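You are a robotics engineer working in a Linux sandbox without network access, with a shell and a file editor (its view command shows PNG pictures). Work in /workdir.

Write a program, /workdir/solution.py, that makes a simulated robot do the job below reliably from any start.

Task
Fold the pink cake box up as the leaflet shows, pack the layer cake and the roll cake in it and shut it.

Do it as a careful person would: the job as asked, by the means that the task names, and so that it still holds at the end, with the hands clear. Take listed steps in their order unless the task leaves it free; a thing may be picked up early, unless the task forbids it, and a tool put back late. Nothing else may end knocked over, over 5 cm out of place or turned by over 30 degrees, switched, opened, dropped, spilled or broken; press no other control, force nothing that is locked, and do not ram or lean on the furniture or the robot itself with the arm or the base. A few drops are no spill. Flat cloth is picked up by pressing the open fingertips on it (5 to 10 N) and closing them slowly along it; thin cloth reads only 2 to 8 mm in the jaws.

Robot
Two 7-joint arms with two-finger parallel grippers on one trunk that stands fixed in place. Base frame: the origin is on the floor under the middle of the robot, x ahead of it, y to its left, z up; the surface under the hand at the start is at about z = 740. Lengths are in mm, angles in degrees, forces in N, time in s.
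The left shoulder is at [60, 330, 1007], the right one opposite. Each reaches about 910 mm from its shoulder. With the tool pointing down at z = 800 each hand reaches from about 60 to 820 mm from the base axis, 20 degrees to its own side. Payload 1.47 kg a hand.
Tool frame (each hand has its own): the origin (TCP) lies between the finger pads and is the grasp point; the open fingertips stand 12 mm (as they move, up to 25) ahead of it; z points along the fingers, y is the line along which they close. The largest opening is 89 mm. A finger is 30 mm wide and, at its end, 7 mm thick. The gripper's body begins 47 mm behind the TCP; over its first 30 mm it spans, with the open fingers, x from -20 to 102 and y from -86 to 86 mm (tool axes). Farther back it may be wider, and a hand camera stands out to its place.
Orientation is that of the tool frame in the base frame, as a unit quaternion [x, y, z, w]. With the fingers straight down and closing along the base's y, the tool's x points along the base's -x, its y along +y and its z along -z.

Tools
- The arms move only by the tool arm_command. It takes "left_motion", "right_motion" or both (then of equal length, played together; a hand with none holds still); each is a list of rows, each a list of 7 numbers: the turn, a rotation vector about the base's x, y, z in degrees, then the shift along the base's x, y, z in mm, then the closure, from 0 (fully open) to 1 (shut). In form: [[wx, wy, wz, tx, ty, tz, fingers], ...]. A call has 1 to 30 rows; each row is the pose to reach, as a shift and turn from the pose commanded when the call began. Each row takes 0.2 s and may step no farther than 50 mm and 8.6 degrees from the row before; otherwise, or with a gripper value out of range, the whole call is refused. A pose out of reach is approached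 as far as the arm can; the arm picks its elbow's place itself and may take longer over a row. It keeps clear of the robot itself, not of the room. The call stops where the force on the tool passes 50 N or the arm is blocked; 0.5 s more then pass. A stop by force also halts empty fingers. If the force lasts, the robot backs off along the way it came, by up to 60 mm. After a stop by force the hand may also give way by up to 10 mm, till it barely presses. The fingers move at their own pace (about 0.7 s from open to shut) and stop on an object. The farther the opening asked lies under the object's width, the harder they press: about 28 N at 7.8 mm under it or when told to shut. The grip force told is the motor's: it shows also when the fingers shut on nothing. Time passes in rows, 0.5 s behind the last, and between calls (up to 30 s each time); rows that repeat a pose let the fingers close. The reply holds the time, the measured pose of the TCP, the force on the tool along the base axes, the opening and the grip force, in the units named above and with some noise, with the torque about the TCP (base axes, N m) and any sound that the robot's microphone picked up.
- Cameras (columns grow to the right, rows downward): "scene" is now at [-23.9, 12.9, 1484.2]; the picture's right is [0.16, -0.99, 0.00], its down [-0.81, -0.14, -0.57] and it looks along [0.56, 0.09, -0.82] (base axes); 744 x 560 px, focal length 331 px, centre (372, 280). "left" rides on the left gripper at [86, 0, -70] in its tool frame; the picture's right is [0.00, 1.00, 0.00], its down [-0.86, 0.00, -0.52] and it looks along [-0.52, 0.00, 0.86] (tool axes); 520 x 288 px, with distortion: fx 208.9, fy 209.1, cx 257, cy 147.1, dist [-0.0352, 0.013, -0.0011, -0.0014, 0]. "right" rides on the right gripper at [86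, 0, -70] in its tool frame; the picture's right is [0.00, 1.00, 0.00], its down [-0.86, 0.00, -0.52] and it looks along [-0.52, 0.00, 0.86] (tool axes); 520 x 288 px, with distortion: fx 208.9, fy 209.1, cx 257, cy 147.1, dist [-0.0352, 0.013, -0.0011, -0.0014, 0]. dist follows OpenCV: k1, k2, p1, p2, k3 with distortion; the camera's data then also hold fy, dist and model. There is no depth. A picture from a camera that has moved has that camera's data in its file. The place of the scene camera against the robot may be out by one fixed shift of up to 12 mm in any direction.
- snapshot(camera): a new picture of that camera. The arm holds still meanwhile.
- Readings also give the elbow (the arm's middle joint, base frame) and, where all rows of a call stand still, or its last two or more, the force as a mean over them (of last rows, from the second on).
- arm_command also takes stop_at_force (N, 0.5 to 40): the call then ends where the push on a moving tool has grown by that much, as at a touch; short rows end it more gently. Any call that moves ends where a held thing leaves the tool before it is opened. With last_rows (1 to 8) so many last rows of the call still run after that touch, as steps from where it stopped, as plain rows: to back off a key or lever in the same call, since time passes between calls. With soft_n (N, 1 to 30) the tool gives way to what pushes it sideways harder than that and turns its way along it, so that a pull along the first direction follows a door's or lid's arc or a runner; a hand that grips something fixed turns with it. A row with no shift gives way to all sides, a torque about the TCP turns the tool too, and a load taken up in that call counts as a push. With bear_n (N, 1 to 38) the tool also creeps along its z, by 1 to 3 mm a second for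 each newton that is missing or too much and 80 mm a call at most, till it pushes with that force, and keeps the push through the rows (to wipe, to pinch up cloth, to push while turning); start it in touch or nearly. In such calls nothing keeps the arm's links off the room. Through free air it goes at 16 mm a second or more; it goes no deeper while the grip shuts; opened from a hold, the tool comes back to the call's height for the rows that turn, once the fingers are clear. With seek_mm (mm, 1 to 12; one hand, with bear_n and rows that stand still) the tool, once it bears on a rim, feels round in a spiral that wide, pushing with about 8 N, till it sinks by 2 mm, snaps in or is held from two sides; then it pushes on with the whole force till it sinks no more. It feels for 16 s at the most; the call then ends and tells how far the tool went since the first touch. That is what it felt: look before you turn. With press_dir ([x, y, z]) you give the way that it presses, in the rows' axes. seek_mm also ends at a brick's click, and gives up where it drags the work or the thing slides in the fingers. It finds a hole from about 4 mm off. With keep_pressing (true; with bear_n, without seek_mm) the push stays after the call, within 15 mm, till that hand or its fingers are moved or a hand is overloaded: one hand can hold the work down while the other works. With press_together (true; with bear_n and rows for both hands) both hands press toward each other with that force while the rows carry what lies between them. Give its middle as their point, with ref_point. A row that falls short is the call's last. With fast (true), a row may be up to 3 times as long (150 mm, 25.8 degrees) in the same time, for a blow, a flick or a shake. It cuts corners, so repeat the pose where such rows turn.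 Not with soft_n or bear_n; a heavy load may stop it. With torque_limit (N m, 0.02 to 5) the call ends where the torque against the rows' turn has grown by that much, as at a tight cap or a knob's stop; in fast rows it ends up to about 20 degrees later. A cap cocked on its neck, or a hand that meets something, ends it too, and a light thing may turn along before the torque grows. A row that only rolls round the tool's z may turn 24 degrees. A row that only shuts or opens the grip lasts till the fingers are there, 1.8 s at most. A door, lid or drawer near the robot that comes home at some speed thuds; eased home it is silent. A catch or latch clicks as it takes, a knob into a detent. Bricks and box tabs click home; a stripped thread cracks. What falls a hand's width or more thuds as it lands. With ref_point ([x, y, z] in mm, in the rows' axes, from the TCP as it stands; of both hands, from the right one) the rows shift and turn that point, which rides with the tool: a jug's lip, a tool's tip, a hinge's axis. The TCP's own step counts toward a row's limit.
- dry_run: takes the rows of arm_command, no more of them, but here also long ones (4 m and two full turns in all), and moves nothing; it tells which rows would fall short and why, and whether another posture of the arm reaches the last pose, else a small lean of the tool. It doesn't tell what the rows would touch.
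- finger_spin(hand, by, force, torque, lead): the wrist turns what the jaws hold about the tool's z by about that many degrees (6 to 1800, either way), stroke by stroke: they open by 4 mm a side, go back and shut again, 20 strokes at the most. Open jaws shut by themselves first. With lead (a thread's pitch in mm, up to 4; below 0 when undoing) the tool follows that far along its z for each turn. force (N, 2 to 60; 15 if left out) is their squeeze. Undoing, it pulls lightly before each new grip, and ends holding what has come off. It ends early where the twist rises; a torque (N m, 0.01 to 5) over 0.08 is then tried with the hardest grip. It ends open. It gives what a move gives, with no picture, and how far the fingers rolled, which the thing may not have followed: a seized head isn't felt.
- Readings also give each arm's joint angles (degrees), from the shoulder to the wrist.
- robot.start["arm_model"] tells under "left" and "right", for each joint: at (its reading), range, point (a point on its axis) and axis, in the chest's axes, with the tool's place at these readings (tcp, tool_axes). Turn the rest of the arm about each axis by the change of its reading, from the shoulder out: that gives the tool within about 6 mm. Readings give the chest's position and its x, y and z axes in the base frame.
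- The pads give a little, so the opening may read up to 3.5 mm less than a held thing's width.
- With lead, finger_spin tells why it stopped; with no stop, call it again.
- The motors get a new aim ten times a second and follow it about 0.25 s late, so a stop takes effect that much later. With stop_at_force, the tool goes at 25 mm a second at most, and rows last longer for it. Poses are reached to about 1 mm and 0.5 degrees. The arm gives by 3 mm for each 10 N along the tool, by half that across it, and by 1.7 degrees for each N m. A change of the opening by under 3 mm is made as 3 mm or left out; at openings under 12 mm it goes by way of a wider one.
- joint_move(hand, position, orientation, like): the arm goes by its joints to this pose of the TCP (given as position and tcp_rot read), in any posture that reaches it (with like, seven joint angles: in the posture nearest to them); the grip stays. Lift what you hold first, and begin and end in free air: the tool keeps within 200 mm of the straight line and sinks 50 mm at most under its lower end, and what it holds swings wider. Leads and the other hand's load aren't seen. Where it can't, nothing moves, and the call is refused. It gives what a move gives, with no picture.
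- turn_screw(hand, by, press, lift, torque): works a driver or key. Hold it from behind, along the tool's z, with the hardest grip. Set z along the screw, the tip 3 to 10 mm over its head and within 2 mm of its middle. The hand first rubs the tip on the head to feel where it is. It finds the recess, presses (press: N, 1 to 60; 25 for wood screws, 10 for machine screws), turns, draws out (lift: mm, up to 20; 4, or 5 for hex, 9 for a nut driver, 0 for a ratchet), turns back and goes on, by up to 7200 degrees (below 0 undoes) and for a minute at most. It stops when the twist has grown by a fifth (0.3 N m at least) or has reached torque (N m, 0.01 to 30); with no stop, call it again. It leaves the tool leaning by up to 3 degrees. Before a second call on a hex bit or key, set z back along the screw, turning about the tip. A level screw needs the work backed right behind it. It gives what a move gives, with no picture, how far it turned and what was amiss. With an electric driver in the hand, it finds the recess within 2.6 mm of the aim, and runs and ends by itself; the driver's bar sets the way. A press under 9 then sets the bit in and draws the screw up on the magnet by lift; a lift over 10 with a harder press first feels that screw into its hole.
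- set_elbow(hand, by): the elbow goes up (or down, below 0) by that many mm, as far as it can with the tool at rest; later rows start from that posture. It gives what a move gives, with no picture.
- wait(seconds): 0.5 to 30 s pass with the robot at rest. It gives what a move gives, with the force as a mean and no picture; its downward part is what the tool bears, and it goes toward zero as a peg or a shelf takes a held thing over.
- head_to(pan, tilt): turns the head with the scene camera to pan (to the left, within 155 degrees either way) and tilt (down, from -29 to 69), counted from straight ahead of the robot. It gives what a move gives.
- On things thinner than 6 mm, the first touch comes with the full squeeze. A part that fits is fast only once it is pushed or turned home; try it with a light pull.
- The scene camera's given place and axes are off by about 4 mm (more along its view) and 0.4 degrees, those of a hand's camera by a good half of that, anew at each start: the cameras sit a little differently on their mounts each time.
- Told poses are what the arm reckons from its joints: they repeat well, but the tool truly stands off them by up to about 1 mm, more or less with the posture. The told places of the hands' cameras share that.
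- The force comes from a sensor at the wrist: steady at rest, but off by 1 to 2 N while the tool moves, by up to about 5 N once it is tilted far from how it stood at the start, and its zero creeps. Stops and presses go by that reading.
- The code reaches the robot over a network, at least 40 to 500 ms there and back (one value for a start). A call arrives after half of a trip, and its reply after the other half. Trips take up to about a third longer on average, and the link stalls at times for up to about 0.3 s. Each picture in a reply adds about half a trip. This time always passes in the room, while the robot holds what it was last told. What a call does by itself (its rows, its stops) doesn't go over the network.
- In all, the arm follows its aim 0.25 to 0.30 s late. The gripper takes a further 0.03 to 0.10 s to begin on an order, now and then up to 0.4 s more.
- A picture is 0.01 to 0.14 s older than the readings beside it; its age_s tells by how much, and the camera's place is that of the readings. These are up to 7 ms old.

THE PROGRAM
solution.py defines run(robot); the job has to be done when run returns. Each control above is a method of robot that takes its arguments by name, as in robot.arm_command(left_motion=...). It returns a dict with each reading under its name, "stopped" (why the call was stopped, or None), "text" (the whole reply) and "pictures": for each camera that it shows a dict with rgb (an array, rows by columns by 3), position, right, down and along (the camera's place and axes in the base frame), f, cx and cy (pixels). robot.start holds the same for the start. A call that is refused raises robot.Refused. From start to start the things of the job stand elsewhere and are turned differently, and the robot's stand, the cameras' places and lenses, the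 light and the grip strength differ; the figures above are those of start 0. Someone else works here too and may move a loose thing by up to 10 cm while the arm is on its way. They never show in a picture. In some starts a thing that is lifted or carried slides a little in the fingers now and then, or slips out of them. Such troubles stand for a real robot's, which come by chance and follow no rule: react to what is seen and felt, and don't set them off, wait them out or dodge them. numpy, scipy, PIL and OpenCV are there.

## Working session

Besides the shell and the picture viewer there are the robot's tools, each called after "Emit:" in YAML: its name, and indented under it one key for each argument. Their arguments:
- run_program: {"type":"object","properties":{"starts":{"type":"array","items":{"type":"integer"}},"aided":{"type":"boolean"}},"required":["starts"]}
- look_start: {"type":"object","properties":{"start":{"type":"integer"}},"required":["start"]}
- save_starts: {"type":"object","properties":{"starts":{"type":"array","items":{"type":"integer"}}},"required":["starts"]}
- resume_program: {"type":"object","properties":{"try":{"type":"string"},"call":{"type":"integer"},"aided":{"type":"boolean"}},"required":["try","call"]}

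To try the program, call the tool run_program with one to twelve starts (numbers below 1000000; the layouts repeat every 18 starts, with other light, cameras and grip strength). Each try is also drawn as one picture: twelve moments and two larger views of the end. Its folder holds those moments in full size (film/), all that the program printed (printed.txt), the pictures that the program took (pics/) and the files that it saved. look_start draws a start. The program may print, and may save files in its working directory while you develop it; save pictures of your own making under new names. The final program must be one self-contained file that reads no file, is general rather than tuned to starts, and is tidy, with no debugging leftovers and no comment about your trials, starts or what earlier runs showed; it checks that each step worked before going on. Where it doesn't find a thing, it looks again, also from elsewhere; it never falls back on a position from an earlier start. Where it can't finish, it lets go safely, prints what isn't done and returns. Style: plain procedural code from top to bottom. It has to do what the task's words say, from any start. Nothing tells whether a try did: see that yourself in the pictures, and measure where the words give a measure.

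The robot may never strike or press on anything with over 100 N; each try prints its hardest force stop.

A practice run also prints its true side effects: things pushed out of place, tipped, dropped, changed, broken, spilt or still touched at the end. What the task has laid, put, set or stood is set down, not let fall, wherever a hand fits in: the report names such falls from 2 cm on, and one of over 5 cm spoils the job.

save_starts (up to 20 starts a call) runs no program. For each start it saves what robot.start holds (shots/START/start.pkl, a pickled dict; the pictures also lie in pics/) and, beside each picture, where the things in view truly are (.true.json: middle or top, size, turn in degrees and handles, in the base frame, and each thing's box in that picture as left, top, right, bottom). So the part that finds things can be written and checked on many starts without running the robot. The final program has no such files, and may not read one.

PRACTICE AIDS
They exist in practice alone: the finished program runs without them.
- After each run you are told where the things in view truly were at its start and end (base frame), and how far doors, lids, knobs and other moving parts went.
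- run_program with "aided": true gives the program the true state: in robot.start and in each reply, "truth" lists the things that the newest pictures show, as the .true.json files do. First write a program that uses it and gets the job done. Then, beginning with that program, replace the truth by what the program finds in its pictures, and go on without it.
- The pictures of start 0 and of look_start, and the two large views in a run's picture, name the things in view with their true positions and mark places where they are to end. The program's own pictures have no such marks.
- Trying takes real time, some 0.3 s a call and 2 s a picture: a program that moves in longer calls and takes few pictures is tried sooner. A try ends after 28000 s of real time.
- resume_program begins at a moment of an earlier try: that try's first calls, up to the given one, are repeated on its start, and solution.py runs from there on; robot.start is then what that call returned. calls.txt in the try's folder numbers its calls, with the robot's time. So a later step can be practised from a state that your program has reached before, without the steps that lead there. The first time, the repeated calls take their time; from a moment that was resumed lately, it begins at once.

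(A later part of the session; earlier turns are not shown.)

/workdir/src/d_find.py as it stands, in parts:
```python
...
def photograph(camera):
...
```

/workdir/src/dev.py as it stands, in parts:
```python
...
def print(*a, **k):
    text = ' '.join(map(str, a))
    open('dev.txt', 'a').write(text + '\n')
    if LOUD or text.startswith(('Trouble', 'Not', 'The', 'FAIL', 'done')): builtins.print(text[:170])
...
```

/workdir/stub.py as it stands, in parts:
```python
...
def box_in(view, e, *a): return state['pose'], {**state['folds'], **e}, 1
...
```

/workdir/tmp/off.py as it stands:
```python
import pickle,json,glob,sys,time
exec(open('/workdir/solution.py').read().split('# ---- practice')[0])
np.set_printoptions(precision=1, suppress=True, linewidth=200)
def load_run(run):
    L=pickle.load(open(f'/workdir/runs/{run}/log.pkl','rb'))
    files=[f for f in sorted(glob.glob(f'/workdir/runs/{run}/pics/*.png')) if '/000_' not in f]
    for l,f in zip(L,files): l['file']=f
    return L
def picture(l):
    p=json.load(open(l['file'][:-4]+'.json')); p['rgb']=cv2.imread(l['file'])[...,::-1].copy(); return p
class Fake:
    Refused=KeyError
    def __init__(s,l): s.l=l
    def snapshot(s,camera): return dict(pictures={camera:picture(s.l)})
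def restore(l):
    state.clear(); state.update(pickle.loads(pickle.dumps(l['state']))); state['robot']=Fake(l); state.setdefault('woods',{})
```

Emit:
run_program:
  starts: [217,220,221,226,232,233,235,238,239,244,250,251]
  aided: true

```text
start 217: the program ran to its end; ended at 751 s after 303 calls; force stops 0; side effects: layer cake broken; picture: runs/142_start217/film.png
truly, at the start (base frame, mm): pink cake box middle [550.0, -13.0, 741.0], turned -92.0 degrees; layer cake middle [731.0, 365.0, 769.0], turned -19.0 degrees; pink cake box inside top [554.0, -13.0, 742.0], turned -92.0 degrees; roll cake middle [679.0, -310.0, 769.0], turned -159.0 degrees; pink cake box right front ear middle [454.0, -131.0, 741.0], turned to -0.0 degrees (shut 90.0, open 0.0); pink cake box right inner wall middle [542.0, -200.0, 741.0], turned to 0.0 degrees (shut 90.0, open 0.0); pink cake box right wall top middle [544.0, -169.0, 741.0], turned to 0.0 degrees (shut 90.0, open 0.0); pink cake box right outer wall middle [545.0, -138.0, 741.0], turned to 0.0 degrees (shut 90.0, open 0.0); pink cake box front wall middle [458.0, -9.0, 741.0], turned to 0.0 degrees (shut 90.0, open 0.0); pink cake box right back ear middle [636.0, -138.0, 741.0], turned to 0.0 degrees (shut 90.0, open 0.0); red work board middle [679.0, -310.0, 746.0], turned -159.0 degrees
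truly, at the end (base frame, mm): 
truly, parts that move: pink cake box right front ear turns from 90 (shut) to 0 (open) degrees: -0 at the start, -12.9 to 166.2 on the way, 89.6 at the end; pink cake box right inner wall turns from 90 (shut) to 0 (open) degrees: 0 at the start, 0 to 105.7 on the way, 90.7 at the end; pink cake box right wall top turns from 90 (shut) to 0 (open) degrees: 0 at the start, -0.1 to 103.7 on the way, 88.6 at the end; pink cake box right outer wall turns from 90 (shut) to 0 (open) degrees: 0 at the start, 0 to 90.4 on the way, 89.5 at the end; pink cake box front wall turns from 90 (shut) to 0 (open) degrees: 0 at the start, 0 to 144.1 on the way, 89.3 at the end; pink cake box right back ear turns from 90 (shut) to 0 (open) degrees: 0 at the start, -2.9 to 164.7 on the way, 89.6 at the end; pink cake box left front ear turns from 90 (shut) to 0 (open) degrees: -0 at the start, -12.9 to 164.9 on the way, 89.6 at the end; pink cake box left inner wall turns from 90 (shut) to 0 (open) degrees: 0 at the start, 0 to 106.5 on the way, 91.1 at the end
The box is folded, packed and shut.
done layer [38.   0.7  1. ] roll  [-20.    1.7   1. ]

start 220: the program ran to its end; ended at 808 s after 301 calls; force stops 0; side effects: none; picture: runs/142_start220/film.png
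truly, at the start (base frame, mm): pink cake box middle [562.0, -28.0, 741.0], turned -108.0 degrees; layer cake middle [671.0, 388.0, 769.0], turned -150.0 degrees; pink cake box inside top [566.0, -29.0, 742.0], turned -108.0 degrees; roll cake middle [711.0, -298.0, 769.0], turned -155.0 degrees; pink cake box left front ear middle [513.0, 116.0, 741.0], turned to -0.0 degrees (shut 90.0, open 0.0); pink cake box front wall middle [474.0, 1.0, 741.0], turned to 0.0 degrees (shut 90.0, open 0.0); pink cake box left outer wall middle [601.0, 91.0, 741.0], turned to 0.0 degrees (shut 90.0, open 0.0); pink cake box left wall top middle [610.0, 121.0, 741.0], turned to 0.0 degrees (shut 90.0, open 0.0); pink cake box left inner wall middle [620.0, 150.0, 741.0], turned to 0.0 degrees (shut 90.0, open 0.0); pink cake box left back ear middle [686.0, 60.0, 741.0], turned to 0.0 degrees (shut 90.0, open 0.0); pink cake box right front ear middle [438.0, -115.0, 741.0], turned to -0.0 degrees (shut 90.0, open 0.0); pink cake box back wall middle [650.0, -57.0, 741.0], turned to -0.0 degrees (shut 90.0, open 0.0); pink cake box right outer wall middle [523.0, -147.0, 741.0], turned to 0.0 degrees (shut 90.0, open 0.0); black work board middle [671.0, 388.0, 746.0], turned -150.0 degrees; pink cake box right wall top middle [513.0, -176.0, 741.0], turned to 0.0 degrees (shut 90.0, open 0.0); pink cake box left lid wing middle [773.0, 18.0, 741.0], turned to 0.0 degrees (shut 90.0, open 0.0)
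truly, at the end (base frame, mm): 
truly, parts that move: pink cake box left front ear turns from 90 (shut) to 0 (open) degrees: -0 at the start, -18.5 to 163.9 on the way, 89.6 at the end; pink cake box front wall turns from 90 (shut) to 0 (open) degrees: 0 at the start, 0 to 145.7 on the way, 89.4 at the end; pink cake box left outer wall turns from 90 (shut) to 0 (open) degrees: 0 at the start, 0 to 90.5 on the way, 89.5 at the end; pink cake box left wall top turns from 90 (shut) to 0 (open) degrees: 0 at the start, -0.1 to 103.3 on the way, 88.7 at the end; pink cake box left inner wall turns from 90 (shut) to 0 (open) degrees: 0 at the start, 0 to 106.6 on the way, 90.6 at the end; pink cake box left back ear turns from 90 (shut) to 0 (open) degrees: 0 at the start, -1.2 to 166.2 on the way, 89.6 at the end; pink cake box right front ear turns from 90 (shut) to 0 (open) degrees: -0 at the start, -18.5 to 165.5 on the way, 89.6 at the end; pink cake box back wall turns from 90 (shut) to 0 (open) degrees: -0 at the start, -1.8 to 91.3 on the way, 91 at the end
The box is folded, packed and shut.
done layer [40.  -0.6  0. ] roll  [-17.1   3.4   1. ]

start 221: the program ran to its end; ended at 821 s after 307 calls; force stops 0; side effects: none; picture: runs/142_start221/film.png
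truly, at the start (base frame, mm): pink cake box middle [459.0, 7.0, 741.0], turned -99.0 degrees; layer cake middle [595.0, 325.0, 769.0], turned 129.0 degrees; pink cake box inside top [463.0, 6.0, 742.0], turned -99.0 degrees; roll cake middle [640.0, -354.0, 769.0], turned 159.0 degrees; black work board middle [595.0, 325.0, 746.0], turned 129.0 degrees; pink cake box right back ear middle [530.0, -128.0, 741.0], turned to 0.0 degrees (shut 90.0, open 0.0); pink cake box right lid wing middle [626.0, -130.0, 741.0], turned to 0.0 degrees (shut 90.0, open 0.0); pink cake box left inner wall middle [488.0, 192.0, 741.0], turned to 0.0 degrees (shut 90.0, open 0.0); pink cake box right inner wall middle [430.0, -178.0, 741.0], turned to 0.0 degrees (shut 90.0, open 0.0); pink cake box right wall top middle [435.0, -148.0, 741.0], turned to 0.0 degrees (shut 90.0, open 0.0); pink cake box right outer wall middle [439.0, -117.0, 741.0], turned to 0.0 degrees (shut 90.0, open 0.0); pink cake box left wall top middle [483.0, 161.0, 741.0], turned to 0.0 degrees (shut 90.0, open 0.0); pink cake box left back ear middle [567.0, 113.0, 741.0], turned to 0.0 degrees (shut 90.0, open 0.0); pink cake box left outer wall middle [478.0, 130.0, 741.0], turned to 0.0 degrees (shut 90.0, open 0.0); pink cake box back wall middle [550.0, -8.0, 741.0], turned to -0.0 degrees (shut 90.0, open 0.0); red work board middle [640.0, -354.0, 746.0], turned 159.0 degrees
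truly, at the end (base frame, mm): pink cake box right outer wall middle [432.0, -94.0, 770.0], turned to 89.5 degrees (shut 90.0, open 0.0); pink cake box left outer wall middle [446.0, 98.0, 770.0], turned to 89.5 degrees (shut 90.0, open 0.0)
truly, parts that move: pink cake box right back ear turns from 90 (shut) to 0 (open) degrees: 0 at the start, -2.2 to 164 on the way, 89.6 at the end; pink cake box right lid wing turns from 90 (shut) to 0 (open) degrees: 0 at the start, 0 to 164.4 on the way, 98.4 at the end; pink cake box left inner wall turns from 90 (shut) to 0 (open) degrees: 0 at the start, 0 to 106.6 on the way, 88.4 at the end; pink cake box right inner wall turns from 90 (shut) to 0 (open) degrees: 0 at the start, 0 to 107.8 on the way, 91.5 at the end; pink cake box right wall top turns from 90 (shut) to 0 (open) degrees: 0 at the start, -0.2 to 103.6 on the way, 87.8 at the end; pink cake box right outer wall turns from 90 (shut) to 0 (open) degrees: 0 at the start, 0 to 90.5 on the way, 89.5 at the end; pink cake box left wall top turns from 90 (shut) to 0 (open) degrees: 0 at the start, 0 to 103.5 on the way, 90.9 at the end; pink cake box left back ear turns from 90 (shut) to 0 (open) degrees: 0 at the start, -1.3 to 159 on the way, 89.6 at the end
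The box is folded, packed and shut.
done layer [39.8  3.8 -1. ] roll  [-24.4   4.3  -2. ]

start 226: the program ran to its end; ended at 802 s after 303 calls; force stops 0; side effects: none; picture: runs/142_start226/film.png
truly, at the start (base frame, mm): pink cake box middle [459.0, -34.0, 741.0], turned -64.0 degrees; layer cake middle [636.0, 352.0, 769.0], turned -112.0 degrees; pink cake box inside top [463.0, -32.0, 742.0], turned -64.0 degrees; roll cake middle [673.0, -283.0, 769.0], turned 68.0 degrees; pink cake box left inner wall middle [377.0, 134.0, 741.0], turned to 0.0 degrees (shut 90.0, open 0.0); pink cake box left wall top middle [391.0, 107.0, 741.0], turned to 0.0 degrees (shut 90.0, open 0.0); pink cake box left back ear middle [488.0, 115.0, 741.0], turned to 0.0 degrees (shut 90.0, open 0.0); pink cake box left outer wall middle [404.0, 78.0, 741.0], turned to 0.0 degrees (shut 90.0, open 0.0); pink cake box right front ear middle [430.0, -183.0, 741.0], turned to -0.0 degrees (shut 90.0, open 0.0); pink cake box left lid wing middle [579.0, 146.0, 741.0], turned to 0.0 degrees (shut 90.0, open 0.0); pink cake box right outer wall middle [514.0, -146.0, 741.0], turned to 0.0 degrees (shut 90.0, open 0.0); pink cake box right wall top middle [527.0, -175.0, 741.0], turned to 0.0 degrees (shut 90.0, open 0.0); pink cake box right inner wall middle [541.0, -202.0, 741.0], turned to 0.0 degrees (shut 90.0, open 0.0); pink cake box left front ear middle [324.0, 36.0, 741.0], turned to -0.0 degrees (shut 90.0, open 0.0); pink cake box front wall middle [376.0, -74.0, 741.0], turned to 0.0 degrees (shut 90.0, open 0.0); pink cake box back wall middle [542.0, 6.0, 741.0], turned to -0.0 degrees (shut 90.0, open 0.0)
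truly, at the end (base frame, mm): pink cake box left outer wall middle [430.0, 98.0, 770.0], turned to 89.5 degrees (shut 90.0, open 0.0); pink cake box right outer wall middle [431.0, -94.0, 770.0], turned to 89.5 degrees (shut 90.0, open 0.0)
truly, parts that move: pink cake box left inner wall turns from 90 (shut) to 0 (open) degrees: 0 at the start, 0 to 105.1 on the way, 88.9 at the end; pink cake box left wall top turns from 90 (shut) to 0 (open) degrees: 0 at the start, -0.1 to 103.6 on the way, 90.4 at the end; pink cake box left back ear turns from 90 (shut) to 0 (open) degrees: 0 at the start, -1.1 to 160.7 on the way, 89.6 at the end; pink cake box left outer wall turns from 90 (shut) to 0 (open) degrees: 0 at the start, -0.9 to 90.5 on the way, 89.5 at the end; pink cake box right front ear turns from 90 (shut) to 0 (open) degrees: -0 at the start, -13.4 to 165.6 on the way, 89.6 at the end; pink cake box left lid wing turns from 90 (shut) to 0 (open) degrees: 0 at the start, 0 to 166.1 on the way, 99.1 at the end; pink cake box right outer wall turns from 90 (shut) to 0 (open) degrees: 0 at the start, 0 to 90.4 on the way, 89.5 at the end; pink cake box right wall top turns from 90 (shut) to 0 (open) degrees: 0 at the start, -0.1 to 103.8 on the way, 88.7 at the end
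The box is folded, packed and shut.
done layer [41.  3.  0.] roll  [-19.   1.   0.]

start 232: the program ran to its end; ended at 739 s after 296 calls; force stops 0; side effects: none; picture: runs/142_start232/film.png
truly, at the start (base frame, mm): pink cake box middle [539.0, 96.0, 741.0], turned -58.0 degrees; layer cake middle [681.0, 433.0, 769.0], turned -65.0 degrees; pink cake box inside top [542.0, 98.0, 742.0], turned -58.0 degrees; roll cake middle [705.0, -133.0, 769.0], turned 30.0 degrees; pink cake box right front ear middle [526.0, -56.0, 741.0], turned to -0.0 degrees (shut 90.0, open 0.0); pink cake box front wall middle [460.0, 47.0, 741.0], turned to 0.0 degrees (shut 90.0, open 0.0); pink cake box left inner wall middle [439.0, 255.0, 741.0], turned to 0.0 degrees (shut 90.0, open 0.0); pink cake box left wall top middle [456.0, 228.0, 741.0], turned to 0.0 degrees (shut 90.0, open 0.0); pink cake box right outer wall middle [605.0, -10.0, 741.0], turned to 0.0 degrees (shut 90.0, open 0.0); pink cake box right wall top middle [621.0, -37.0, 741.0], turned to 0.0 degrees (shut 90.0, open 0.0); pink cake box left outer wall middle [472.0, 202.0, 741.0], turned to 0.0 degrees (shut 90.0, open 0.0); pink cake box right inner wall middle [638.0, -63.0, 741.0], turned to 0.0 degrees (shut 90.0, open 0.0); pink cake box left front ear middle [397.0, 151.0, 741.0], turned to -0.0 degrees (shut 90.0, open 0.0); pink cake box left back ear middle [551.0, 247.0, 741.0], turned to 0.0 degrees (shut 90.0, open 0.0); red work board middle [705.0, -133.0, 746.0], turned 30.0 degrees; pink cake box right back ear middle [680.0, 41.0, 741.0], turned to 0.0 degrees (shut 90.0, open 0.0)
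truly, at the end (base frame, mm): roll cake middle [390.0, -217.0, 757.0], turned 90.0 degrees; pink cake box left outer wall middle [453.0, 97.0, 770.0], turned to 89.5 degrees (shut 90.0, open 0.0); pink cake box right outer wall middle [453.0, -95.0, 770.0], turned to 89.5 degrees (shut 90.0, open 0.0)
truly, parts that move: pink cake box right front ear turns from 90 (shut) to 0 (open) degrees: -0 at the start, -14.1 to 164.4 on the way, 89.6 at the end; pink cake box front wall turns from 90 (shut) to 0 (open) degrees: 0 at the start, 0 to 144.8 on the way, 89.3 at the end; pink cake box left inner wall turns from 90 (shut) to 0 (open) degrees: 0 at the start, 0 to 104.6 on the way, 89.6 at the end; pink cake box left wall top turns from 90 (shut) to 0 (open) degrees: 0 at the start, -0.1 to 103.5 on the way, 89.7 at the end; pink cake box right outer wall turns from 90 (shut) to 0 (open) degrees: 0 at the start, 0 to 90.5 on the way, 89.5 at the end; pink cake box right wall top turns from 90 (shut) to 0 (open) degrees: 0 at the start, -0.1 to 103.6 on the way, 88.5 at the end; pink cake box left outer wall turns from 90 (shut) to 0 (open) degrees: 0 at the start, -0.7 to 90.5 on the way, 89.5 at the end; pink cake box right inner wall turns from 90 (shut) to 0 (open) degrees: 0 at the start, 0 to 105.7 on the way, 90.8 at the end
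Trouble while trying to pack the roll cake: the box is not to be seen
Not done: could not pack the roll cake (the box is not to be seen); the steps after it are left undone.
done layer [42.  0.  0.] roll  [ -63. -218.    0.]

start 233: the program ran to its end; ended at 775 s after 303 calls; force stops 0; side effects: none; picture: runs/142_start233/film.png
truly, at the start (base frame, mm): pink cake box middle [503.0, 43.0, 741.0], turned -119.0 degrees; layer cake middle [611.0, 385.0, 769.0], turned 62.0 degrees; pink cake box inside top [506.0, 41.0, 742.0], turned -119.0 degrees; roll cake middle [650.0, -285.0, 769.0], turned 110.0 degrees; bread plate middle [520.0, -1000.0, 795.0], turned 0.0 degrees
truly, at the end (base frame, mm): pink cake box left outer wall middle [446.0, 102.0, 770.0], turned to 89.5 degrees (shut 90.0, open 0.0); pink cake box right outer wall middle [443.0, -90.0, 770.0], turned to 89.5 degrees (shut 90.0, open 0.0)
truly, parts that move: pink cake box left front ear turns from 90 (shut) to 0 (open) degrees: -0 at the start, -11.8 to 167.4 on the way, 89.6 at the end; pink cake box left inner wall turns from 90 (shut) to 0 (open) degrees: 0 at the start, 0 to 105.7 on the way, 91 at the end; pink cake box right inner wall turns from 90 (shut) to 0 (open) degrees: 0 at the start, 0 to 107.1 on the way, 91.2 at the end; pink cake box right wall top turns from 90 (shut) to 0 (open) degrees: 0 at the start, -0.2 to 103.9 on the way, 88 at the end; pink cake box back wall turns from 90 (shut) to 0 (open) degrees: -0 at the start, -1.8 to 91.3 on the way, 91 at the end; pink cake box left outer wall turns from 90 (shut) to 0 (open) degrees: 0 at the start, -0.7 to 90.5 on the way, 89.5 at the end; pink cake box front wall turns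 from 90 (shut) to 0 (open) degrees: 0 at the start, 0 to 143.6 on the way, 89.4 at the end; pink cake box left back ear turns from 90 (shut) to 0 (open) degrees: 0 at the start, -1.2 to 161 on the way, 89.6 at the end
The box is folded, packed and shut.
done layer [31.8 11.6  0. ] roll  [-29.2  10.5   1. ]

start 235: the program ran to its end; ended at 841 s after 314 calls; force stops 0; side effects: none; picture: runs/142_start235/film.png
truly, at the start (base frame, mm): pink cake box middle [550.0, -13.0, 741.0], turned -92.0 degrees; layer cake middle [731.0, 365.0, 769.0], turned -19.0 degrees; pink cake box inside top [554.0, -13.0, 742.0], turned -92.0 degrees; roll cake middle [679.0, -310.0, 769.0], turned -159.0 degrees; pink cake box right front ear middle [454.0, -131.0, 741.0], turned to -0.0 degrees (shut 90.0, open 0.0); pink cake box right inner wall middle [542.0, -200.0, 741.0], turned to 0.0 degrees (shut 90.0, open 0.0); pink cake box right wall top middle [544.0, -169.0, 741.0], turned to 0.0 degrees (shut 90.0, open 0.0); pink cake box right outer wall middle [545.0, -138.0, 741.0], turned to 0.0 degrees (shut 90.0, open 0.0); pink cake box front wall middle [458.0, -9.0, 741.0], turned to 0.0 degrees (shut 90.0, open 0.0); pink cake box right back ear middle [636.0, -138.0, 741.0], turned to 0.0 degrees (shut 90.0, open 0.0); red work board middle [679.0, -310.0, 746.0], turned -159.0 degrees; pink cake box back wall middle [642.0, -16.0, 741.0], turned to -0.0 degrees (shut 90.0, open 0.0)
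truly, at the end (base frame, mm): 
truly, parts that move: pink cake box right front ear turns from 90 (shut) to 0 (open) degrees: -0 at the start, -10.4 to 165.2 on the way, 89.6 at the end; pink cake box right inner wall turns from 90 (shut) to 0 (open) degrees: 0 at the start, 0 to 107.6 on the way, 90.8 at the end; pink cake box right wall top turns from 90 (shut) to 0 (open) degrees: 0 at the start, -0.1 to 103.6 on the way, 88.4 at the end; pink cake box right outer wall turns from 90 (shut) to 0 (open) degrees: 0 at the start, 0 to 90.4 on the way, 89.5 at the end; pink cake box front wall turns from 90 (shut) to 0 (open) degrees: 0 at the start, 0 to 142.9 on the way, 89.3 at the end; pink cake box right back ear turns from 90 (shut) to 0 (open) degrees: 0 at the start, -2.6 to 160.9 on the way, 89.6 at the end; pink cake box back wall turns from 90 (shut) to 0 (open) degrees: -0 at the start, -1.6 to 91.3 on the way, 91.1 at the end; pink cake box left front ear turns from 90 (shut) to 0 (open) degrees: -0 at the start, -10.4 to 165.6 on the way, 89.6 at the end
The box is folded, packed and shut.
done layer [36.9  2.3  0. ] roll  [-29.2   4.   -1. ]

start 238: the program ran to its end; ended at 801 s after 311 calls; force stops 0; side effects: none; picture: runs/142_start238/film.png
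truly, at the start (base frame, mm): pink cake box middle [562.0, -28.0, 741.0], turned -108.0 degrees; layer cake middle [671.0, 388.0, 769.0], turned -150.0 degrees; pink cake box inside top [566.0, -29.0, 742.0], turned -108.0 degrees; roll cake middle [711.0, -298.0, 769.0], turned -155.0 degrees; pink cake box left front ear middle [513.0, 116.0, 741.0], turned to -0.0 degrees (shut 90.0, open 0.0); pink cake box left inner wall middle [620.0, 150.0, 741.0], turned to 0.0 degrees (shut 90.0, open 0.0); pink cake box left wall top middle [610.0, 121.0, 741.0], turned to 0.0 degrees (shut 90.0, open 0.0); pink cake box left outer wall middle [601.0, 91.0, 741.0], turned to 0.0 degrees (shut 90.0, open 0.0); black work board middle [671.0, 388.0, 746.0], turned -150.0 degrees; pink cake box front wall middle [474.0, 1.0, 741.0], turned to 0.0 degrees (shut 90.0, open 0.0); pink cake box left back ear middle [686.0, 60.0, 741.0], turned to 0.0 degrees (shut 90.0, open 0.0); pink cake box back wall middle [650.0, -57.0, 741.0], turned to -0.0 degrees (shut 90.0, open 0.0); pink cake box right front ear middle [438.0, -115.0, 741.0], turned to -0.0 degrees (shut 90.0, open 0.0)
truly, at the end (base frame, mm): 
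truly, parts that move: pink cake box left front ear turns from 90 (shut) to 0 (open) degrees: -0 at the start, -12.2 to 164.6 on the way, 89.6 at the end; pink cake box left inner wall turns from 90 (shut) to 0 (open) degrees: 0 at the start, 0 to 107 on the way, 91.6 at the end; pink cake box left wall top turns from 90 (shut) to 0 (open) degrees: 0 at the start, -0.1 to 101.6 on the way, 87.6 at the end; pink cake box left outer wall turns from 90 (shut) to 0 (open) degrees: 0 at the start, -0.7 to 90.4 on the way, 89.5 at the end; pink cake box front wall turns from 90 (shut) to 0 (open) degrees: 0 at the start, 0 to 143.8 on the way, 89.3 at the end; pink cake box left back ear turns from 90 (shut) to 0 (open) degrees: 0 at the start, -1.2 to 161.7 on the way, 89.6 at the end; pink cake box back wall turns from 90 (shut) to 0 (open) degrees: -0 at the start, -1.6 to 91.3 on the way, 91.1 at the end; pink cake box right front ear turns from 90 (shut) to 0 (open) degrees: -0 at the start, -12.2 to 165.3 on the way, 89.6 at the end
The box is folded, packed and shut.
done layer [39.  -0.3 -1. ] roll  [-21.1   3.6  -1. ]

start 239: the program ran to its end; ended at 811 s after 302 calls; force stops 0; side effects: none; picture: runs/142_start239/film.png
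truly, at the start (base frame, mm): pink cake box middle [459.0, 7.0, 741.0], turned -99.0 degrees; layer cake middle [595.0, 325.0, 769.0], turned 129.0 degrees; pink cake box inside top [463.0, 6.0, 742.0], turned -99.0 degrees; roll cake middle [640.0, -354.0, 769.0], turned 159.0 degrees; pink cake box right wall top middle [435.0, -148.0, 741.0], turned to 0.0 degrees (shut 90.0, open 0.0); pink cake box right outer wall middle [439.0, -117.0, 741.0], turned to 0.0 degrees (shut 90.0, open 0.0); pink cake box right inner wall middle [430.0, -178.0, 741.0], turned to 0.0 degrees (shut 90.0, open 0.0); pink cake box right back ear middle [530.0, -128.0, 741.0], turned to 0.0 degrees (shut 90.0, open 0.0); pink cake box right front ear middle [350.0, -100.0, 741.0], turned to -0.0 degrees (shut 90.0, open 0.0); pink cake box back wall middle [550.0, -8.0, 741.0], turned to -0.0 degrees (shut 90.0, open 0.0); pink cake box front wall middle [368.0, 21.0, 741.0], turned to 0.0 degrees (shut 90.0, open 0.0); pink cake box right lid wing middle [626.0, -130.0, 741.0], turned to 0.0 degrees (shut 90.0, open 0.0); pink cake box lid middle [640.0, -22.0, 741.0], turned to 0.0 degrees (shut 90.0, open 0.0); pink cake box left outer wall middle [478.0, 130.0, 741.0], turned to 0.0 degrees (shut 90.0, open 0.0); red work board middle [640.0, -354.0, 746.0], turned 159.0 degrees; pink cake box left back ear middle [567.0, 113.0, 741.0], turned to 0.0 degrees (shut 90.0, open 0.0)
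truly, at the end (base frame, mm): pink cake box left outer wall middle [439.0, 97.0, 770.0], turned to 89.5 degrees (shut 90.0, open 0.0); pink cake box right outer wall middle [437.0, -95.0, 770.0], turned to 89.5 degrees (shut 90.0, open 0.0)
truly, parts that move: pink cake box right wall top turns from 90 (shut) to 0 (open) degrees: 0 at the start, -0.1 to 103.7 on the way, 87.9 at the end; pink cake box right outer wall turns from 90 (shut) to 0 (open) degrees: 0 at the start, 0 to 90.5 on the way, 89.5 at the end; pink cake box right inner wall turns from 90 (shut) to 0 (open) degrees: 0 at the start, 0 to 107.2 on the way, 91.4 at the end; pink cake box right back ear turns from 90 (shut) to 0 (open) degrees: 0 at the start, -3.8 to 162.7 on the way, 89.6 at the end; pink cake box right front ear turns from 90 (shut) to 0 (open) degrees: -0 at the start, -13.6 to 165.1 on the way, 89.6 at the end; pink cake box back wall turns from 90 (shut) to 0 (open) degrees: -0 at the start, -1.8 to 91.3 on the way, 90.7 at the end; pink cake box front wall turns from 90 (shut) to 0 (open) degrees: 0 at the start, 0 to 144.4 on the way, 89.6 at the end; pink cake box right lid wing turns from 90 (shut) to 0 (open) degrees: 0 at the start, 0 to 163.3 on the way, 97.6 at the end
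The box is folded, packed and shut.
done layer [33. -1. -2.] roll  [-26.   2.   0.]

start 244: the program ran to its end; ended at 759 s after 299 calls; force stops 0; side effects: none; picture: runs/142_start244/film.png
truly, at the start (base frame, mm): pink cake box middle [459.0, -34.0, 741.0], turned -64.0 degrees; layer cake middle [636.0, 352.0, 769.0], turned -112.0 degrees; pink cake box inside top [463.0, -32.0, 742.0], turned -64.0 degrees; roll cake middle [673.0, -283.0, 769.0], turned 68.0 degrees; pink cake box right front ear middle [430.0, -183.0, 741.0], turned to -0.0 degrees (shut 90.0, open 0.0); pink cake box right outer wall middle [514.0, -146.0, 741.0], turned to 0.0 degrees (shut 90.0, open 0.0); pink cake box right wall top middle [527.0, -175.0, 741.0], turned to 0.0 degrees (shut 90.0, open 0.0); pink cake box front wall middle [376.0, -74.0, 741.0], turned to 0.0 degrees (shut 90.0, open 0.0); pink cake box right inner wall middle [541.0, -202.0, 741.0], turned to 0.0 degrees (shut 90.0, open 0.0); pink cake box right back ear middle [594.0, -104.0, 741.0], turned to 0.0 degrees (shut 90.0, open 0.0); pink cake box left inner wall middle [377.0, 134.0, 741.0], turned to 0.0 degrees (shut 90.0, open 0.0); pink cake box left wall top middle [391.0, 107.0, 741.0], turned to 0.0 degrees (shut 90.0, open 0.0); pink cake box back wall middle [542.0, 6.0, 741.0], turned to -0.0 degrees (shut 90.0, open 0.0); pink cake box left back ear middle [488.0, 115.0, 741.0], turned to 0.0 degrees (shut 90.0, open 0.0); pink cake box left outer wall middle [404.0, 78.0, 741.0], turned to 0.0 degrees (shut 90.0, open 0.0); pink cake box left front ear middle [324.0, 36.0, 741.0], turned to -0.0 degrees (shut 90.0, open 0.0)
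truly, at the end (base frame, mm): pink cake box left outer wall middle [431.0, 97.0, 770.0], turned to 89.5 degrees (shut 90.0, open 0.0); pink cake box right outer wall middle [441.0, -94.0, 770.0], turned to 89.5 degrees (shut 90.0, open 0.0)
truly, parts that move: pink cake box right front ear turns from 90 (shut) to 0 (open) degrees: -0 at the start, -12.9 to 164.5 on the way, 89.6 at the end; pink cake box right outer wall turns from 90 (shut) to 0 (open) degrees: 0 at the start, 0 to 90.5 on the way, 89.5 at the end; pink cake box right wall top turns from 90 (shut) to 0 (open) degrees: 0 at the start, -0.2 to 103.7 on the way, 88.2 at the end; pink cake box front wall turns from 90 (shut) to 0 (open) degrees: 0 at the start, 0 to 144.1 on the way, 89.4 at the end; pink cake box right inner wall turns from 90 (shut) to 0 (open) degrees: 0 at the start, 0 to 107 on the way, 91.1 at the end; pink cake box right back ear turns from 90 (shut) to 0 (open) degrees: 0 at the start, -4.5 to 163.8 on the way, 89.6 at the end; pink cake box left inner wall turns from 90 (shut) to 0 (open) degrees: 0 at the start, 0 to 106.9 on the way, 91.1 at the end; pink cake box left wall top turns from 90 (shut) to 0 (open) degrees: 0 at the start, -0.1 to 103.5 on the way, 88.2 at the end
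The box is folded, packed and shut.
done layer [35.3  5.2  2. ] roll  [-21.7   6.1   1. ]

start 250: the program ran to its end; ended at 944 s after 368 calls; force stops 0; side effects: none; picture: runs/142_start250/film.png
truly, at the start (base frame, mm): pink cake box middle [539.0, 96.0, 741.0], turned -58.0 degrees; layer cake middle [681.0, 433.0, 769.0], turned -65.0 degrees; pink cake box inside top [542.0, 98.0, 742.0], turned -58.0 degrees; roll cake middle [705.0, -133.0, 769.0], turned 30.0 degrees
truly, at the end (base frame, mm): pink cake box right outer wall middle [434.0, -101.0, 770.0], turned to 89.5 degrees (shut 90.0, open 0.0); pink cake box left outer wall middle [446.0, 90.0, 770.0], turned to 89.5 degrees (shut 90.0, open 0.0)
truly, parts that move: pink cake box left inner wall turns from 90 (shut) to 0 (open) degrees: 0 at the start, 0 to 107 on the way, 91.2 at the end; pink cake box left wall top turns from 90 (shut) to 0 (open) degrees: 0 at the start, -0.1 to 101 on the way, 88.1 at the end; pink cake box left outer wall turns from 90 (shut) to 0 (open) degrees: 0 at the start, -0.3 to 90.4 on the way, 89.5 at the end; pink cake box left front ear turns from 90 (shut) to 0 (open) degrees: -0 at the start, -14.6 to 164.4 on the way, 89.6 at the end; pink cake box left back ear turns from 90 (shut) to 0 (open) degrees: 0 at the start, -1.3 to 155.8 on the way, 89.6 at the end; pink cake box left lid wing turns from 90 (shut) to 0 (open) degrees: 0 at the start, 0 to 158.4 on the way, 94.4 at the end; pink cake box back wall turns from 90 (shut) to 0 (open) degrees: -0 at the start, -1.7 to 91.3 on the way, 91 at the end; pink cake box right outer wall turns from 90 (shut) to 0 (open) degrees: 0 at the start, 0 to 90.4 on the way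, 89.5 at the end
Trouble while trying to pack the roll cake: the roll cake has slipped in the fingers
The box is folded, packed and shut.
done layer [36.   1.9 -1. ] roll  [-28.4   6.5  -1. ]

start 251: the program ran to its end; ended at 774 s after 303 calls; force stops 0; side effects: none; picture: runs/142_start251/film.png
truly, at the start (base frame, mm): pink cake box middle [503.0, 43.0, 741.0], turned -119.0 degrees; layer cake middle [611.0, 385.0, 769.0], turned 62.0 degrees; pink cake box inside top [506.0, 41.0, 742.0], turned -119.0 degrees; roll cake middle [650.0, -285.0, 769.0], turned 110.0 degrees; pink cake box left front ear middle [481.0, 194.0, 741.0], turned to -0.0 degrees (shut 90.0, open 0.0); pink cake box left inner wall middle [592.0, 208.0, 741.0], turned to 0.0 degrees (shut 90.0, open 0.0); pink cake box left wall top middle [578.0, 180.0, 741.0], turned to 0.0 degrees (shut 90.0, open 0.0); pink cake box left outer wall middle [563.0, 153.0, 741.0], turned to 0.0 degrees (shut 90.0, open 0.0); pink cake box right inner wall middle [413.0, -121.0, 741.0], turned to 0.0 degrees (shut 90.0, open 0.0); pink cake box right wall top middle [428.0, -94.0, 741.0], turned to 0.0 degrees (shut 90.0, open 0.0); pink cake box right outer wall middle [443.0, -66.0, 741.0], turned to 0.0 degrees (shut 90.0, open 0.0); pink cake box front wall middle [422.0, 87.0, 741.0], turned to 0.0 degrees (shut 90.0, open 0.0); pink cake box right back ear middle [524.0, -107.0, 741.0], turned to 0.0 degrees (shut 90.0, open 0.0); black work board middle [611.0, 385.0, 746.0], turned 62.0 degrees; pink cake box right front ear middle [365.0, -20.0, 741.0], turned to -0.0 degrees (shut 90.0, open 0.0); pink cake box left back ear middle [641.0, 107.0, 741.0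], turned to 0.0 degrees (shut 90.0, open 0.0)
truly, at the end (base frame, mm): pink cake box right outer wall middle [441.0, -95.0, 770.0], turned to 89.5 degrees (shut 90.0, open 0.0); pink cake box left outer wall middle [456.0, 96.0, 770.0], turned to 89.5 degrees (shut 90.0, open 0.0)
truly, parts that move: pink cake box left front ear turns from 90 (shut) to 0 (open) degrees: -0 at the start, -11.2 to 163.7 on the way, 89.6 at the end; pink cake box left inner wall turns from 90 (shut) to 0 (open) degrees: 0 at the start, 0 to 107.2 on the way, 91.4 at the end; pink cake box left wall top turns from 90 (shut) to 0 (open) degrees: 0 at the start, -0.1 to 103.5 on the way, 87.9 at the end; pink cake box left outer wall turns from 90 (shut) to 0 (open) degrees: 0 at the start, -0.7 to 90.5 on the way, 89.5 at the end; pink cake box right inner wall turns from 90 (shut) to 0 (open) degrees: 0 at the start, 0 to 106 on the way, 91.2 at the end; pink cake box right wall top turns from 90 (shut) to 0 (open) degrees: 0 at the start, -0.1 to 103.6 on the way, 88 at the end; pink cake box right outer wall turns from 90 (shut) to 0 (open) degrees: 0 at the start, 0 to 90.5 on the way, 89.5 at the end; pink cake box front wall turns from 90 (shut) to 0 (open) degrees: 0 at the start, 0 to 143.3 on the way, 89.4 at the end
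The box is folded, packed and shut.
done layer [31.6  6.2  1. ] roll  [-28.5   6.   -1. ]
```

```bash
cd /workdir; for r in 217 232 250; do echo == $r; grep -v post runs/142_start$r/dev.txt | tail -32 | cut -c1-170; done; ls runs/142_start232/pics | grep png | tail -14
```

```text
== 217
      left layer [731. 365. 752. -19.] err [ 2.   5.  -6.  -0.5]
      left layer [731. 365. 752. -19.] err [ 1.9  3.9 -1.   0.2]
   [stop] pack the layer cake stopped in row 7 (left hand): the held thing left the tool; the commanded pose is now the measured one
        F 2.5 at 32.5/32.6
      grip 2.1 at 32.5/32.6 tips 16.4 (shut 18)
      left layer [733. 369. 752. -19.] err [ 0.3  0.8 -1.6  1.2]
      left layer [449. 215. 784. -90.] err [ 1.2  0.4 -1.4 -1.6]
      left layer [449. 215. 784. -90.] err None
        F 2.4 at 32.5/32.6
 604 pack the layer cak [508.  -1.  -1.] err [-0.8  0.1  0.6] 
      scene layer [498.  -2. 742. -90.] err [0.2 2.1 0.  0. ]
 628 push the layer cak [508.  -1.  -1.] err [-1.1  0.1  0.4] 
      scene layer [548.  -3. 742. -90.] err [0.  0.8 0.  0.1]
      scene roll  [ 679. -310.  752. -159.] err [ 0.   1.2  0.  -0.6]
      right roll  [ 679. -310.  752. -159.] err [0.9 0.1 6.8 0.4]
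      right roll  [ 679. -310.  752. -159.] err [ 0.6 -0.1  5.1  0.2]
   [stop] pack the roll cake stopped in row 5 (right hand): the held thing left the tool; the commanded pose is now the measured one
        F 1.3 at 37.1/37.6
      grip 1.2 at 37.1/37.6 tips 21.6 (shut 16)
      right roll  [ 679. -311.  752. -159.] err [-1.  -1.1 -1.4  0.3]
      right roll  [ 445. -217.  783.  -91.] err [ 1.2 -2.3 -1.2  0.5]
      right roll  [ 445. -217.  783.  -91.] err [-0.8 -2.2 -1.2  1.3]
        F 1.2 at 37.1/37.6
 678 pack the roll cake [508.  -1.  -1.] err [-0.8  0.1  0.6] 
      scene roll  [488.   0. 741. -90.] err [ 0.9 -0.9  1.   0.4]
      tuck [-5.  1.  4.] front=90.7 lid=60.1 tuck=114.1 box[508.0, -1.0, 741.0] t0
      tuck [-0. -0.  2.] front=89.7 lid=83.5 tuck=95.5 box[508.0, 0.0, 741.0] t0
 735 shut the lid [508.  -1.  -1.] err [-0.6  1.6  0.7] lid=91/85 tuck=nan/90 back=nan/90
 741 shut the lid [508.  -1.  -1.] err [-0.6  1.6  0.7] 
   side view: lid 91.7 True true 90.9 None 89.3
The box is folded, packed and shut.
done layer [38.   0.7  1. ] roll  [-20.    1.7   1. ]
== 232
 354 straighten the fro [422.  -2.   0.] err [ 0.6  1.6 -0.1] front=nan/87 back=nan/64
      firm True LO=89.5 LT=89.5 box[422.0, -1.0, 741.0] t0
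 432 fold the left wall [422.  -1.   0.] err [-1.9 -0.2  1.2] LO=90/86 LT=90/90 LI=90/90 LFE=90/90 LBE=90/90 back=nan/87
      firm True RT=88.2 box[424.0, -2.0, 741.0] t0
 502 fold the right wal [424.  -2.   1.] err [-0.5 -1.4  1.2] RO=90/90 RT=88/90 RI=91/90 RFE=90/90 RBE=90/90 back=nan/94
 517 move the box back [465.   2.   0.] err [-2.8 -0.5  1.2] back=nan/92
 547 fold the tuck flap [463.   3.   1.] err [-3.9 -0.8 -0.1] tuck=nan/49 back=nan/87 lid=nan/4
 579 fold the left wing [459.   2.   1.] err [-2.4 -1.4  0.5] LW=99/94 back=nan/92 lid=nan/-7
 611 fold the right win [457.   2.   2.] err [-3.2 -0.7 -0.8] RW=97/98 back=nan/84 lid=nan/4
      scene layer [681. 433. 752. -65.] err [-4.5 -7.2  0.   0.1]
      left layer [681. 433. 752. -65.] err [-0.4  0.8 -5.2  0.2]
      left layer [681. 433. 752. -65.] err [-0.4  0.8 -0.8  0.2]
        F 6.1 at 34.8/32.6
      grip 6.1 at 34.8/32.6 tips 17.1 (shut 21)
      left layer [680. 432. 752. -65.] err [ 0.   1.8 -0.9  0.6]
      left layer [388. 213. 783. -89.] err [-0.1  2.9 -0.9 -3. ]
      left layer [388. 213. 783. -89.] err None
        F 5.2 at 34.3/32.6
 660 pack the layer cak [457.   2.   2.] err [-3.4 -0.7 -0.4] 
      scene layer [443.  -2. 742. -89.] err [ 0.6 -4.7  0.   0.6]
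 683 push the layer cak [453.   1.   0.] err [-3.4 -0.6 -0.2] 
      scene layer [495.   1. 742. -90.] err [-0.4 -0.9  0.  -0.6]
      scene roll  [ 705. -133.  752.   30.] err [-3.8  1.9  0.  -1.2]
      right roll  [ 705. -133.  752.   30.] err [-0.1  3.8  2.2 -0.1]
      right roll  [ 705. -133.  752.   30.] err [ 0.2  4.1  2.3 -0.1]
        F 1.7 at 38.0/37.6
      grip 1.9 at 38.0/37.6 tips 22.2 (shut 17)
      right roll  [ 703. -130.  752.   30.] err [ 0.3  3.6 -0.8 -0.3]
        F 1.3 at 38.0/37.6
Trouble while trying to pack the roll cake: the box is not to be seen
Not done: could not pack the roll cake (the box is not to be seen); the steps after it are left undone.
done layer [42.  0.  0.] roll  [ -63. -218.    0.]
== 250
      scene roll  [ 705. -133.  752.   30.] err [-4.9  5.4  0.  -1. ]
      right roll  [ 705. -133.  752.   30.] err [-3.6  0.8  5.2  0.2]
      right roll  [ 705. -133.  752.   30.] err [-2.9  0.5  3.7  0.2]
        F 1.9 at 38.0/37.6
      grip 1.6 at 38.0/37.6 tips 22.3 (shut 20)
      right roll  [ 703. -131.  752.   30.] err [-3.6  0.5 -0.7 -0.3]
   [stop] pack the roll cake stopped in row 4 (right hand): the held thing left the tool; the commanded pose is now the measured one
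        F 1.8 at 37.6/37.6
      right roll  [ 368. -214.  739.   86.] err [-6.8  1.8 43.4  3.6]
      right roll  [ 368. -214.  739.   86.] err [-14.6  11.9  43.4  14.2]
        F 1.9 at 37.6/37.6
Trouble while trying to pack the roll cake: the roll cake has slipped in the fingers
 827 pack the roll cake [445.  -7.  -3.] err [-4.7  4.  -0.1] 
      scene roll  [ 368. -212.  740.   87.] err None
      scene roll  [ 368. -212.  740.   87.] err [-12.1  10.   12.    0.2]
      right roll  [ 368. -212.  740.   87.] err [-5.6  0.  19.5 -0.2]
      right roll  [ 368. -212.  740.   87.] err [-3.8 -1.9  5.6 -0.3]
        F 1.8 at 38.0/37.6
      grip 1.7 at 38.0/37.6 tips 11.1 (shut 14)
      right roll  [ 364. -211.  740.   87.] err [-3.8 -4.7  0.1 -0.2]
      right roll  [ 369. -212.  783.   87.] err [-4.4 -2.9  0.2  0.6]
      right roll  [ 369. -212.  783.   87.] err [-5.9  6.5  0.2  0.5]
        F 1.8 at 38.0/37.6
 869 pack the roll cake [445.  -7.  -3.] err [-4.6  4.6 -0.4] 
      scene roll  [421.   0. 741.  87.] err [-0.4  3.6  1.   0. ]
      tuck [-5.  0.  3.] front=90.7 lid=60.8 tuck=114.0 box[439.0, -6.0, 741.0] t0
      tuck [ 0. -0.  0.] front=89.9 lid=83.5 tuck=95.6 box[440.0, -6.0, 741.0] t0
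 927 shut the lid [445.  -7.  -3.] err [-9.1  6.2 -1.4] lid=91/85 tuck=nan/90 back=nan/88
 934 shut the lid [445.  -7.  -3.] err [-9.1  6.2 -1.4] 
   side view: lid 92.4 True true 91.0 None 89.3
The box is folded, packed and shut.
done layer [36.   1.9 -1. ] roll  [-28.4   6.5  -1. ]
277_scene.png
278_scene.png
288_scene.png
289_scene.png
292_scene.png
294_right.png
296_right.png
305_right.png
308_scene.png
320_scene.png
321_scene.png
327_scene.png
328_left.png
329_right.png
```

```bash
cd /workdir; python3 - <<'EOF'
import cv2,numpy as np
ims=[cv2.imread(f'runs/142_start232/pics/{k}.png') for k in ('289_scene','308_scene','320_scene','321_scene')]
cv2.imwrite('tmp/m.png',np.vstack([np.hstack(ims[:2]),np.hstack(ims[2:])]))
EOF
cat > tmp/nb.py <<'EOF'
exec(open('/workdir/tmp/off.py').read())
L=load_run('142_start232')
for l in L:
    if l['camera']=='scene':
        restore(l)
        view=photograph('scene')
        pose,folds,filled=box_in(view,{})
        print(l['file'][-14:],l['task'][:20],pose,l['true'].get('pose'),'%.2f'%filled)
EOF
python3 tmp/nb.py
```

```text
/005_scene.png find the things [534.1  92.2  32. ] [539.  96.  32.] 0.97
/013_scene.png measure the blank [533.8  91.7  32.1] [539.  96.  32.] 0.97
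/015_scene.png measure the blank [537.9  94.8  31.8] [539.  96.  32.] 0.96
/018_scene.png measure the blank [539.   94.8  32. ] [539.  96.  32.] 0.96
/019_scene.png measure the blank [538.7  94.7  32.2] [539.  96.  32.] 0.96
/029_scene.png drag the blank to th [482.7  90.2  32.9] [482.  91.  33.] 0.96
/039_scene.png drag the blank to th [455.8  89.2  32.6] [455.  90.  33.] 0.96
/056_scene.png raise the front wall [461.8  92.2  32.9] [456.  91.  32.] 0.67
/075_scene.png lift the lid [370.5   8.8   2.5] [350.   8.   0.] 0.93
/083_scene.png move the box off the [421.4   1.7   0.3] [422.   0.   0.] 0.90
/096_scene.png raise the back wall [418.9  -1.5  -0.1] [421.   0.   1.] 0.46
/109_scene.png raise the back wall [421.1   0.4   0.2] [422.   1.   0.] 0.61
/126_scene.png fold the left ears [427.9  -0.6   0.2] [425.   0.   0.] 0.75
/144_scene.png fold the right ears [426.8   2.1   0. ] [425.   0.   0.] 0.75
/152_scene.png straighten the front [423.2  -0.5   0. ] [422.  -2.   0.] 0.75
/182_scene.png fold the left wall [415.9 -26.7   2.9] [422.  -1.   0.] 0.25
/208_scene.png fold the right wall [419.4   0.3   0.8] [424.  -2.   1.] 0.23
/215_scene.png move the box back [463.9   1.5   0.8] [465.   2.   0.] 0.55
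/227_scene.png fold the tuck flap [457.6   1.3   2.3] [463.   3.   1.] 0.39
/237_scene.png fold the left wing [458.8  -0.2  -1. ] [459.   2.   1.] 0.58
/247_scene.png fold the right wing [455.    2.2   3.6] [457.   2.   2.] 0.57
/250_scene.png pack the layer cake [454.    1.3   1.4] [457.   2.   2.] 0.15
/266_scene.png pack the layer cake [453.8   1.3   1.6] [457.   2.   2.] 0.71
/277_scene.png pack the layer cake [453.6   1.3   1.6] [457.   2.   2.] 0.50
/278_scene.png pack the layer cake [453.8   1.3   1.6] [457.   2.   2.] 0.50
/288_scene.png push the layer cake  [449.6   0.4  -0.2] [453.   1.   0.] 0.48
/289_scene.png push the layer cake  [449.6   0.4  -0.2] [453.   1.   0.] 0.48
/292_scene.png pack the roll cake [449.9  -0.4  -0.4] [453.   1.   0.] 0.10
/308_scene.png pack the roll cake [449.9   0.   -0.6] [453.   1.   0.] 0.13
/320_scene.png pack the roll cake [449.9  -0.4  -0.4] [453.   1.   0.] 0.09
/321_scene.png pack the roll cake [449.4   0.4  -0.2] [453.   1.   0.] 0.10
/327_scene.png pack the roll cake [ 329.6 -119.6   29.8] [453.   1.   0.] 0.00
```

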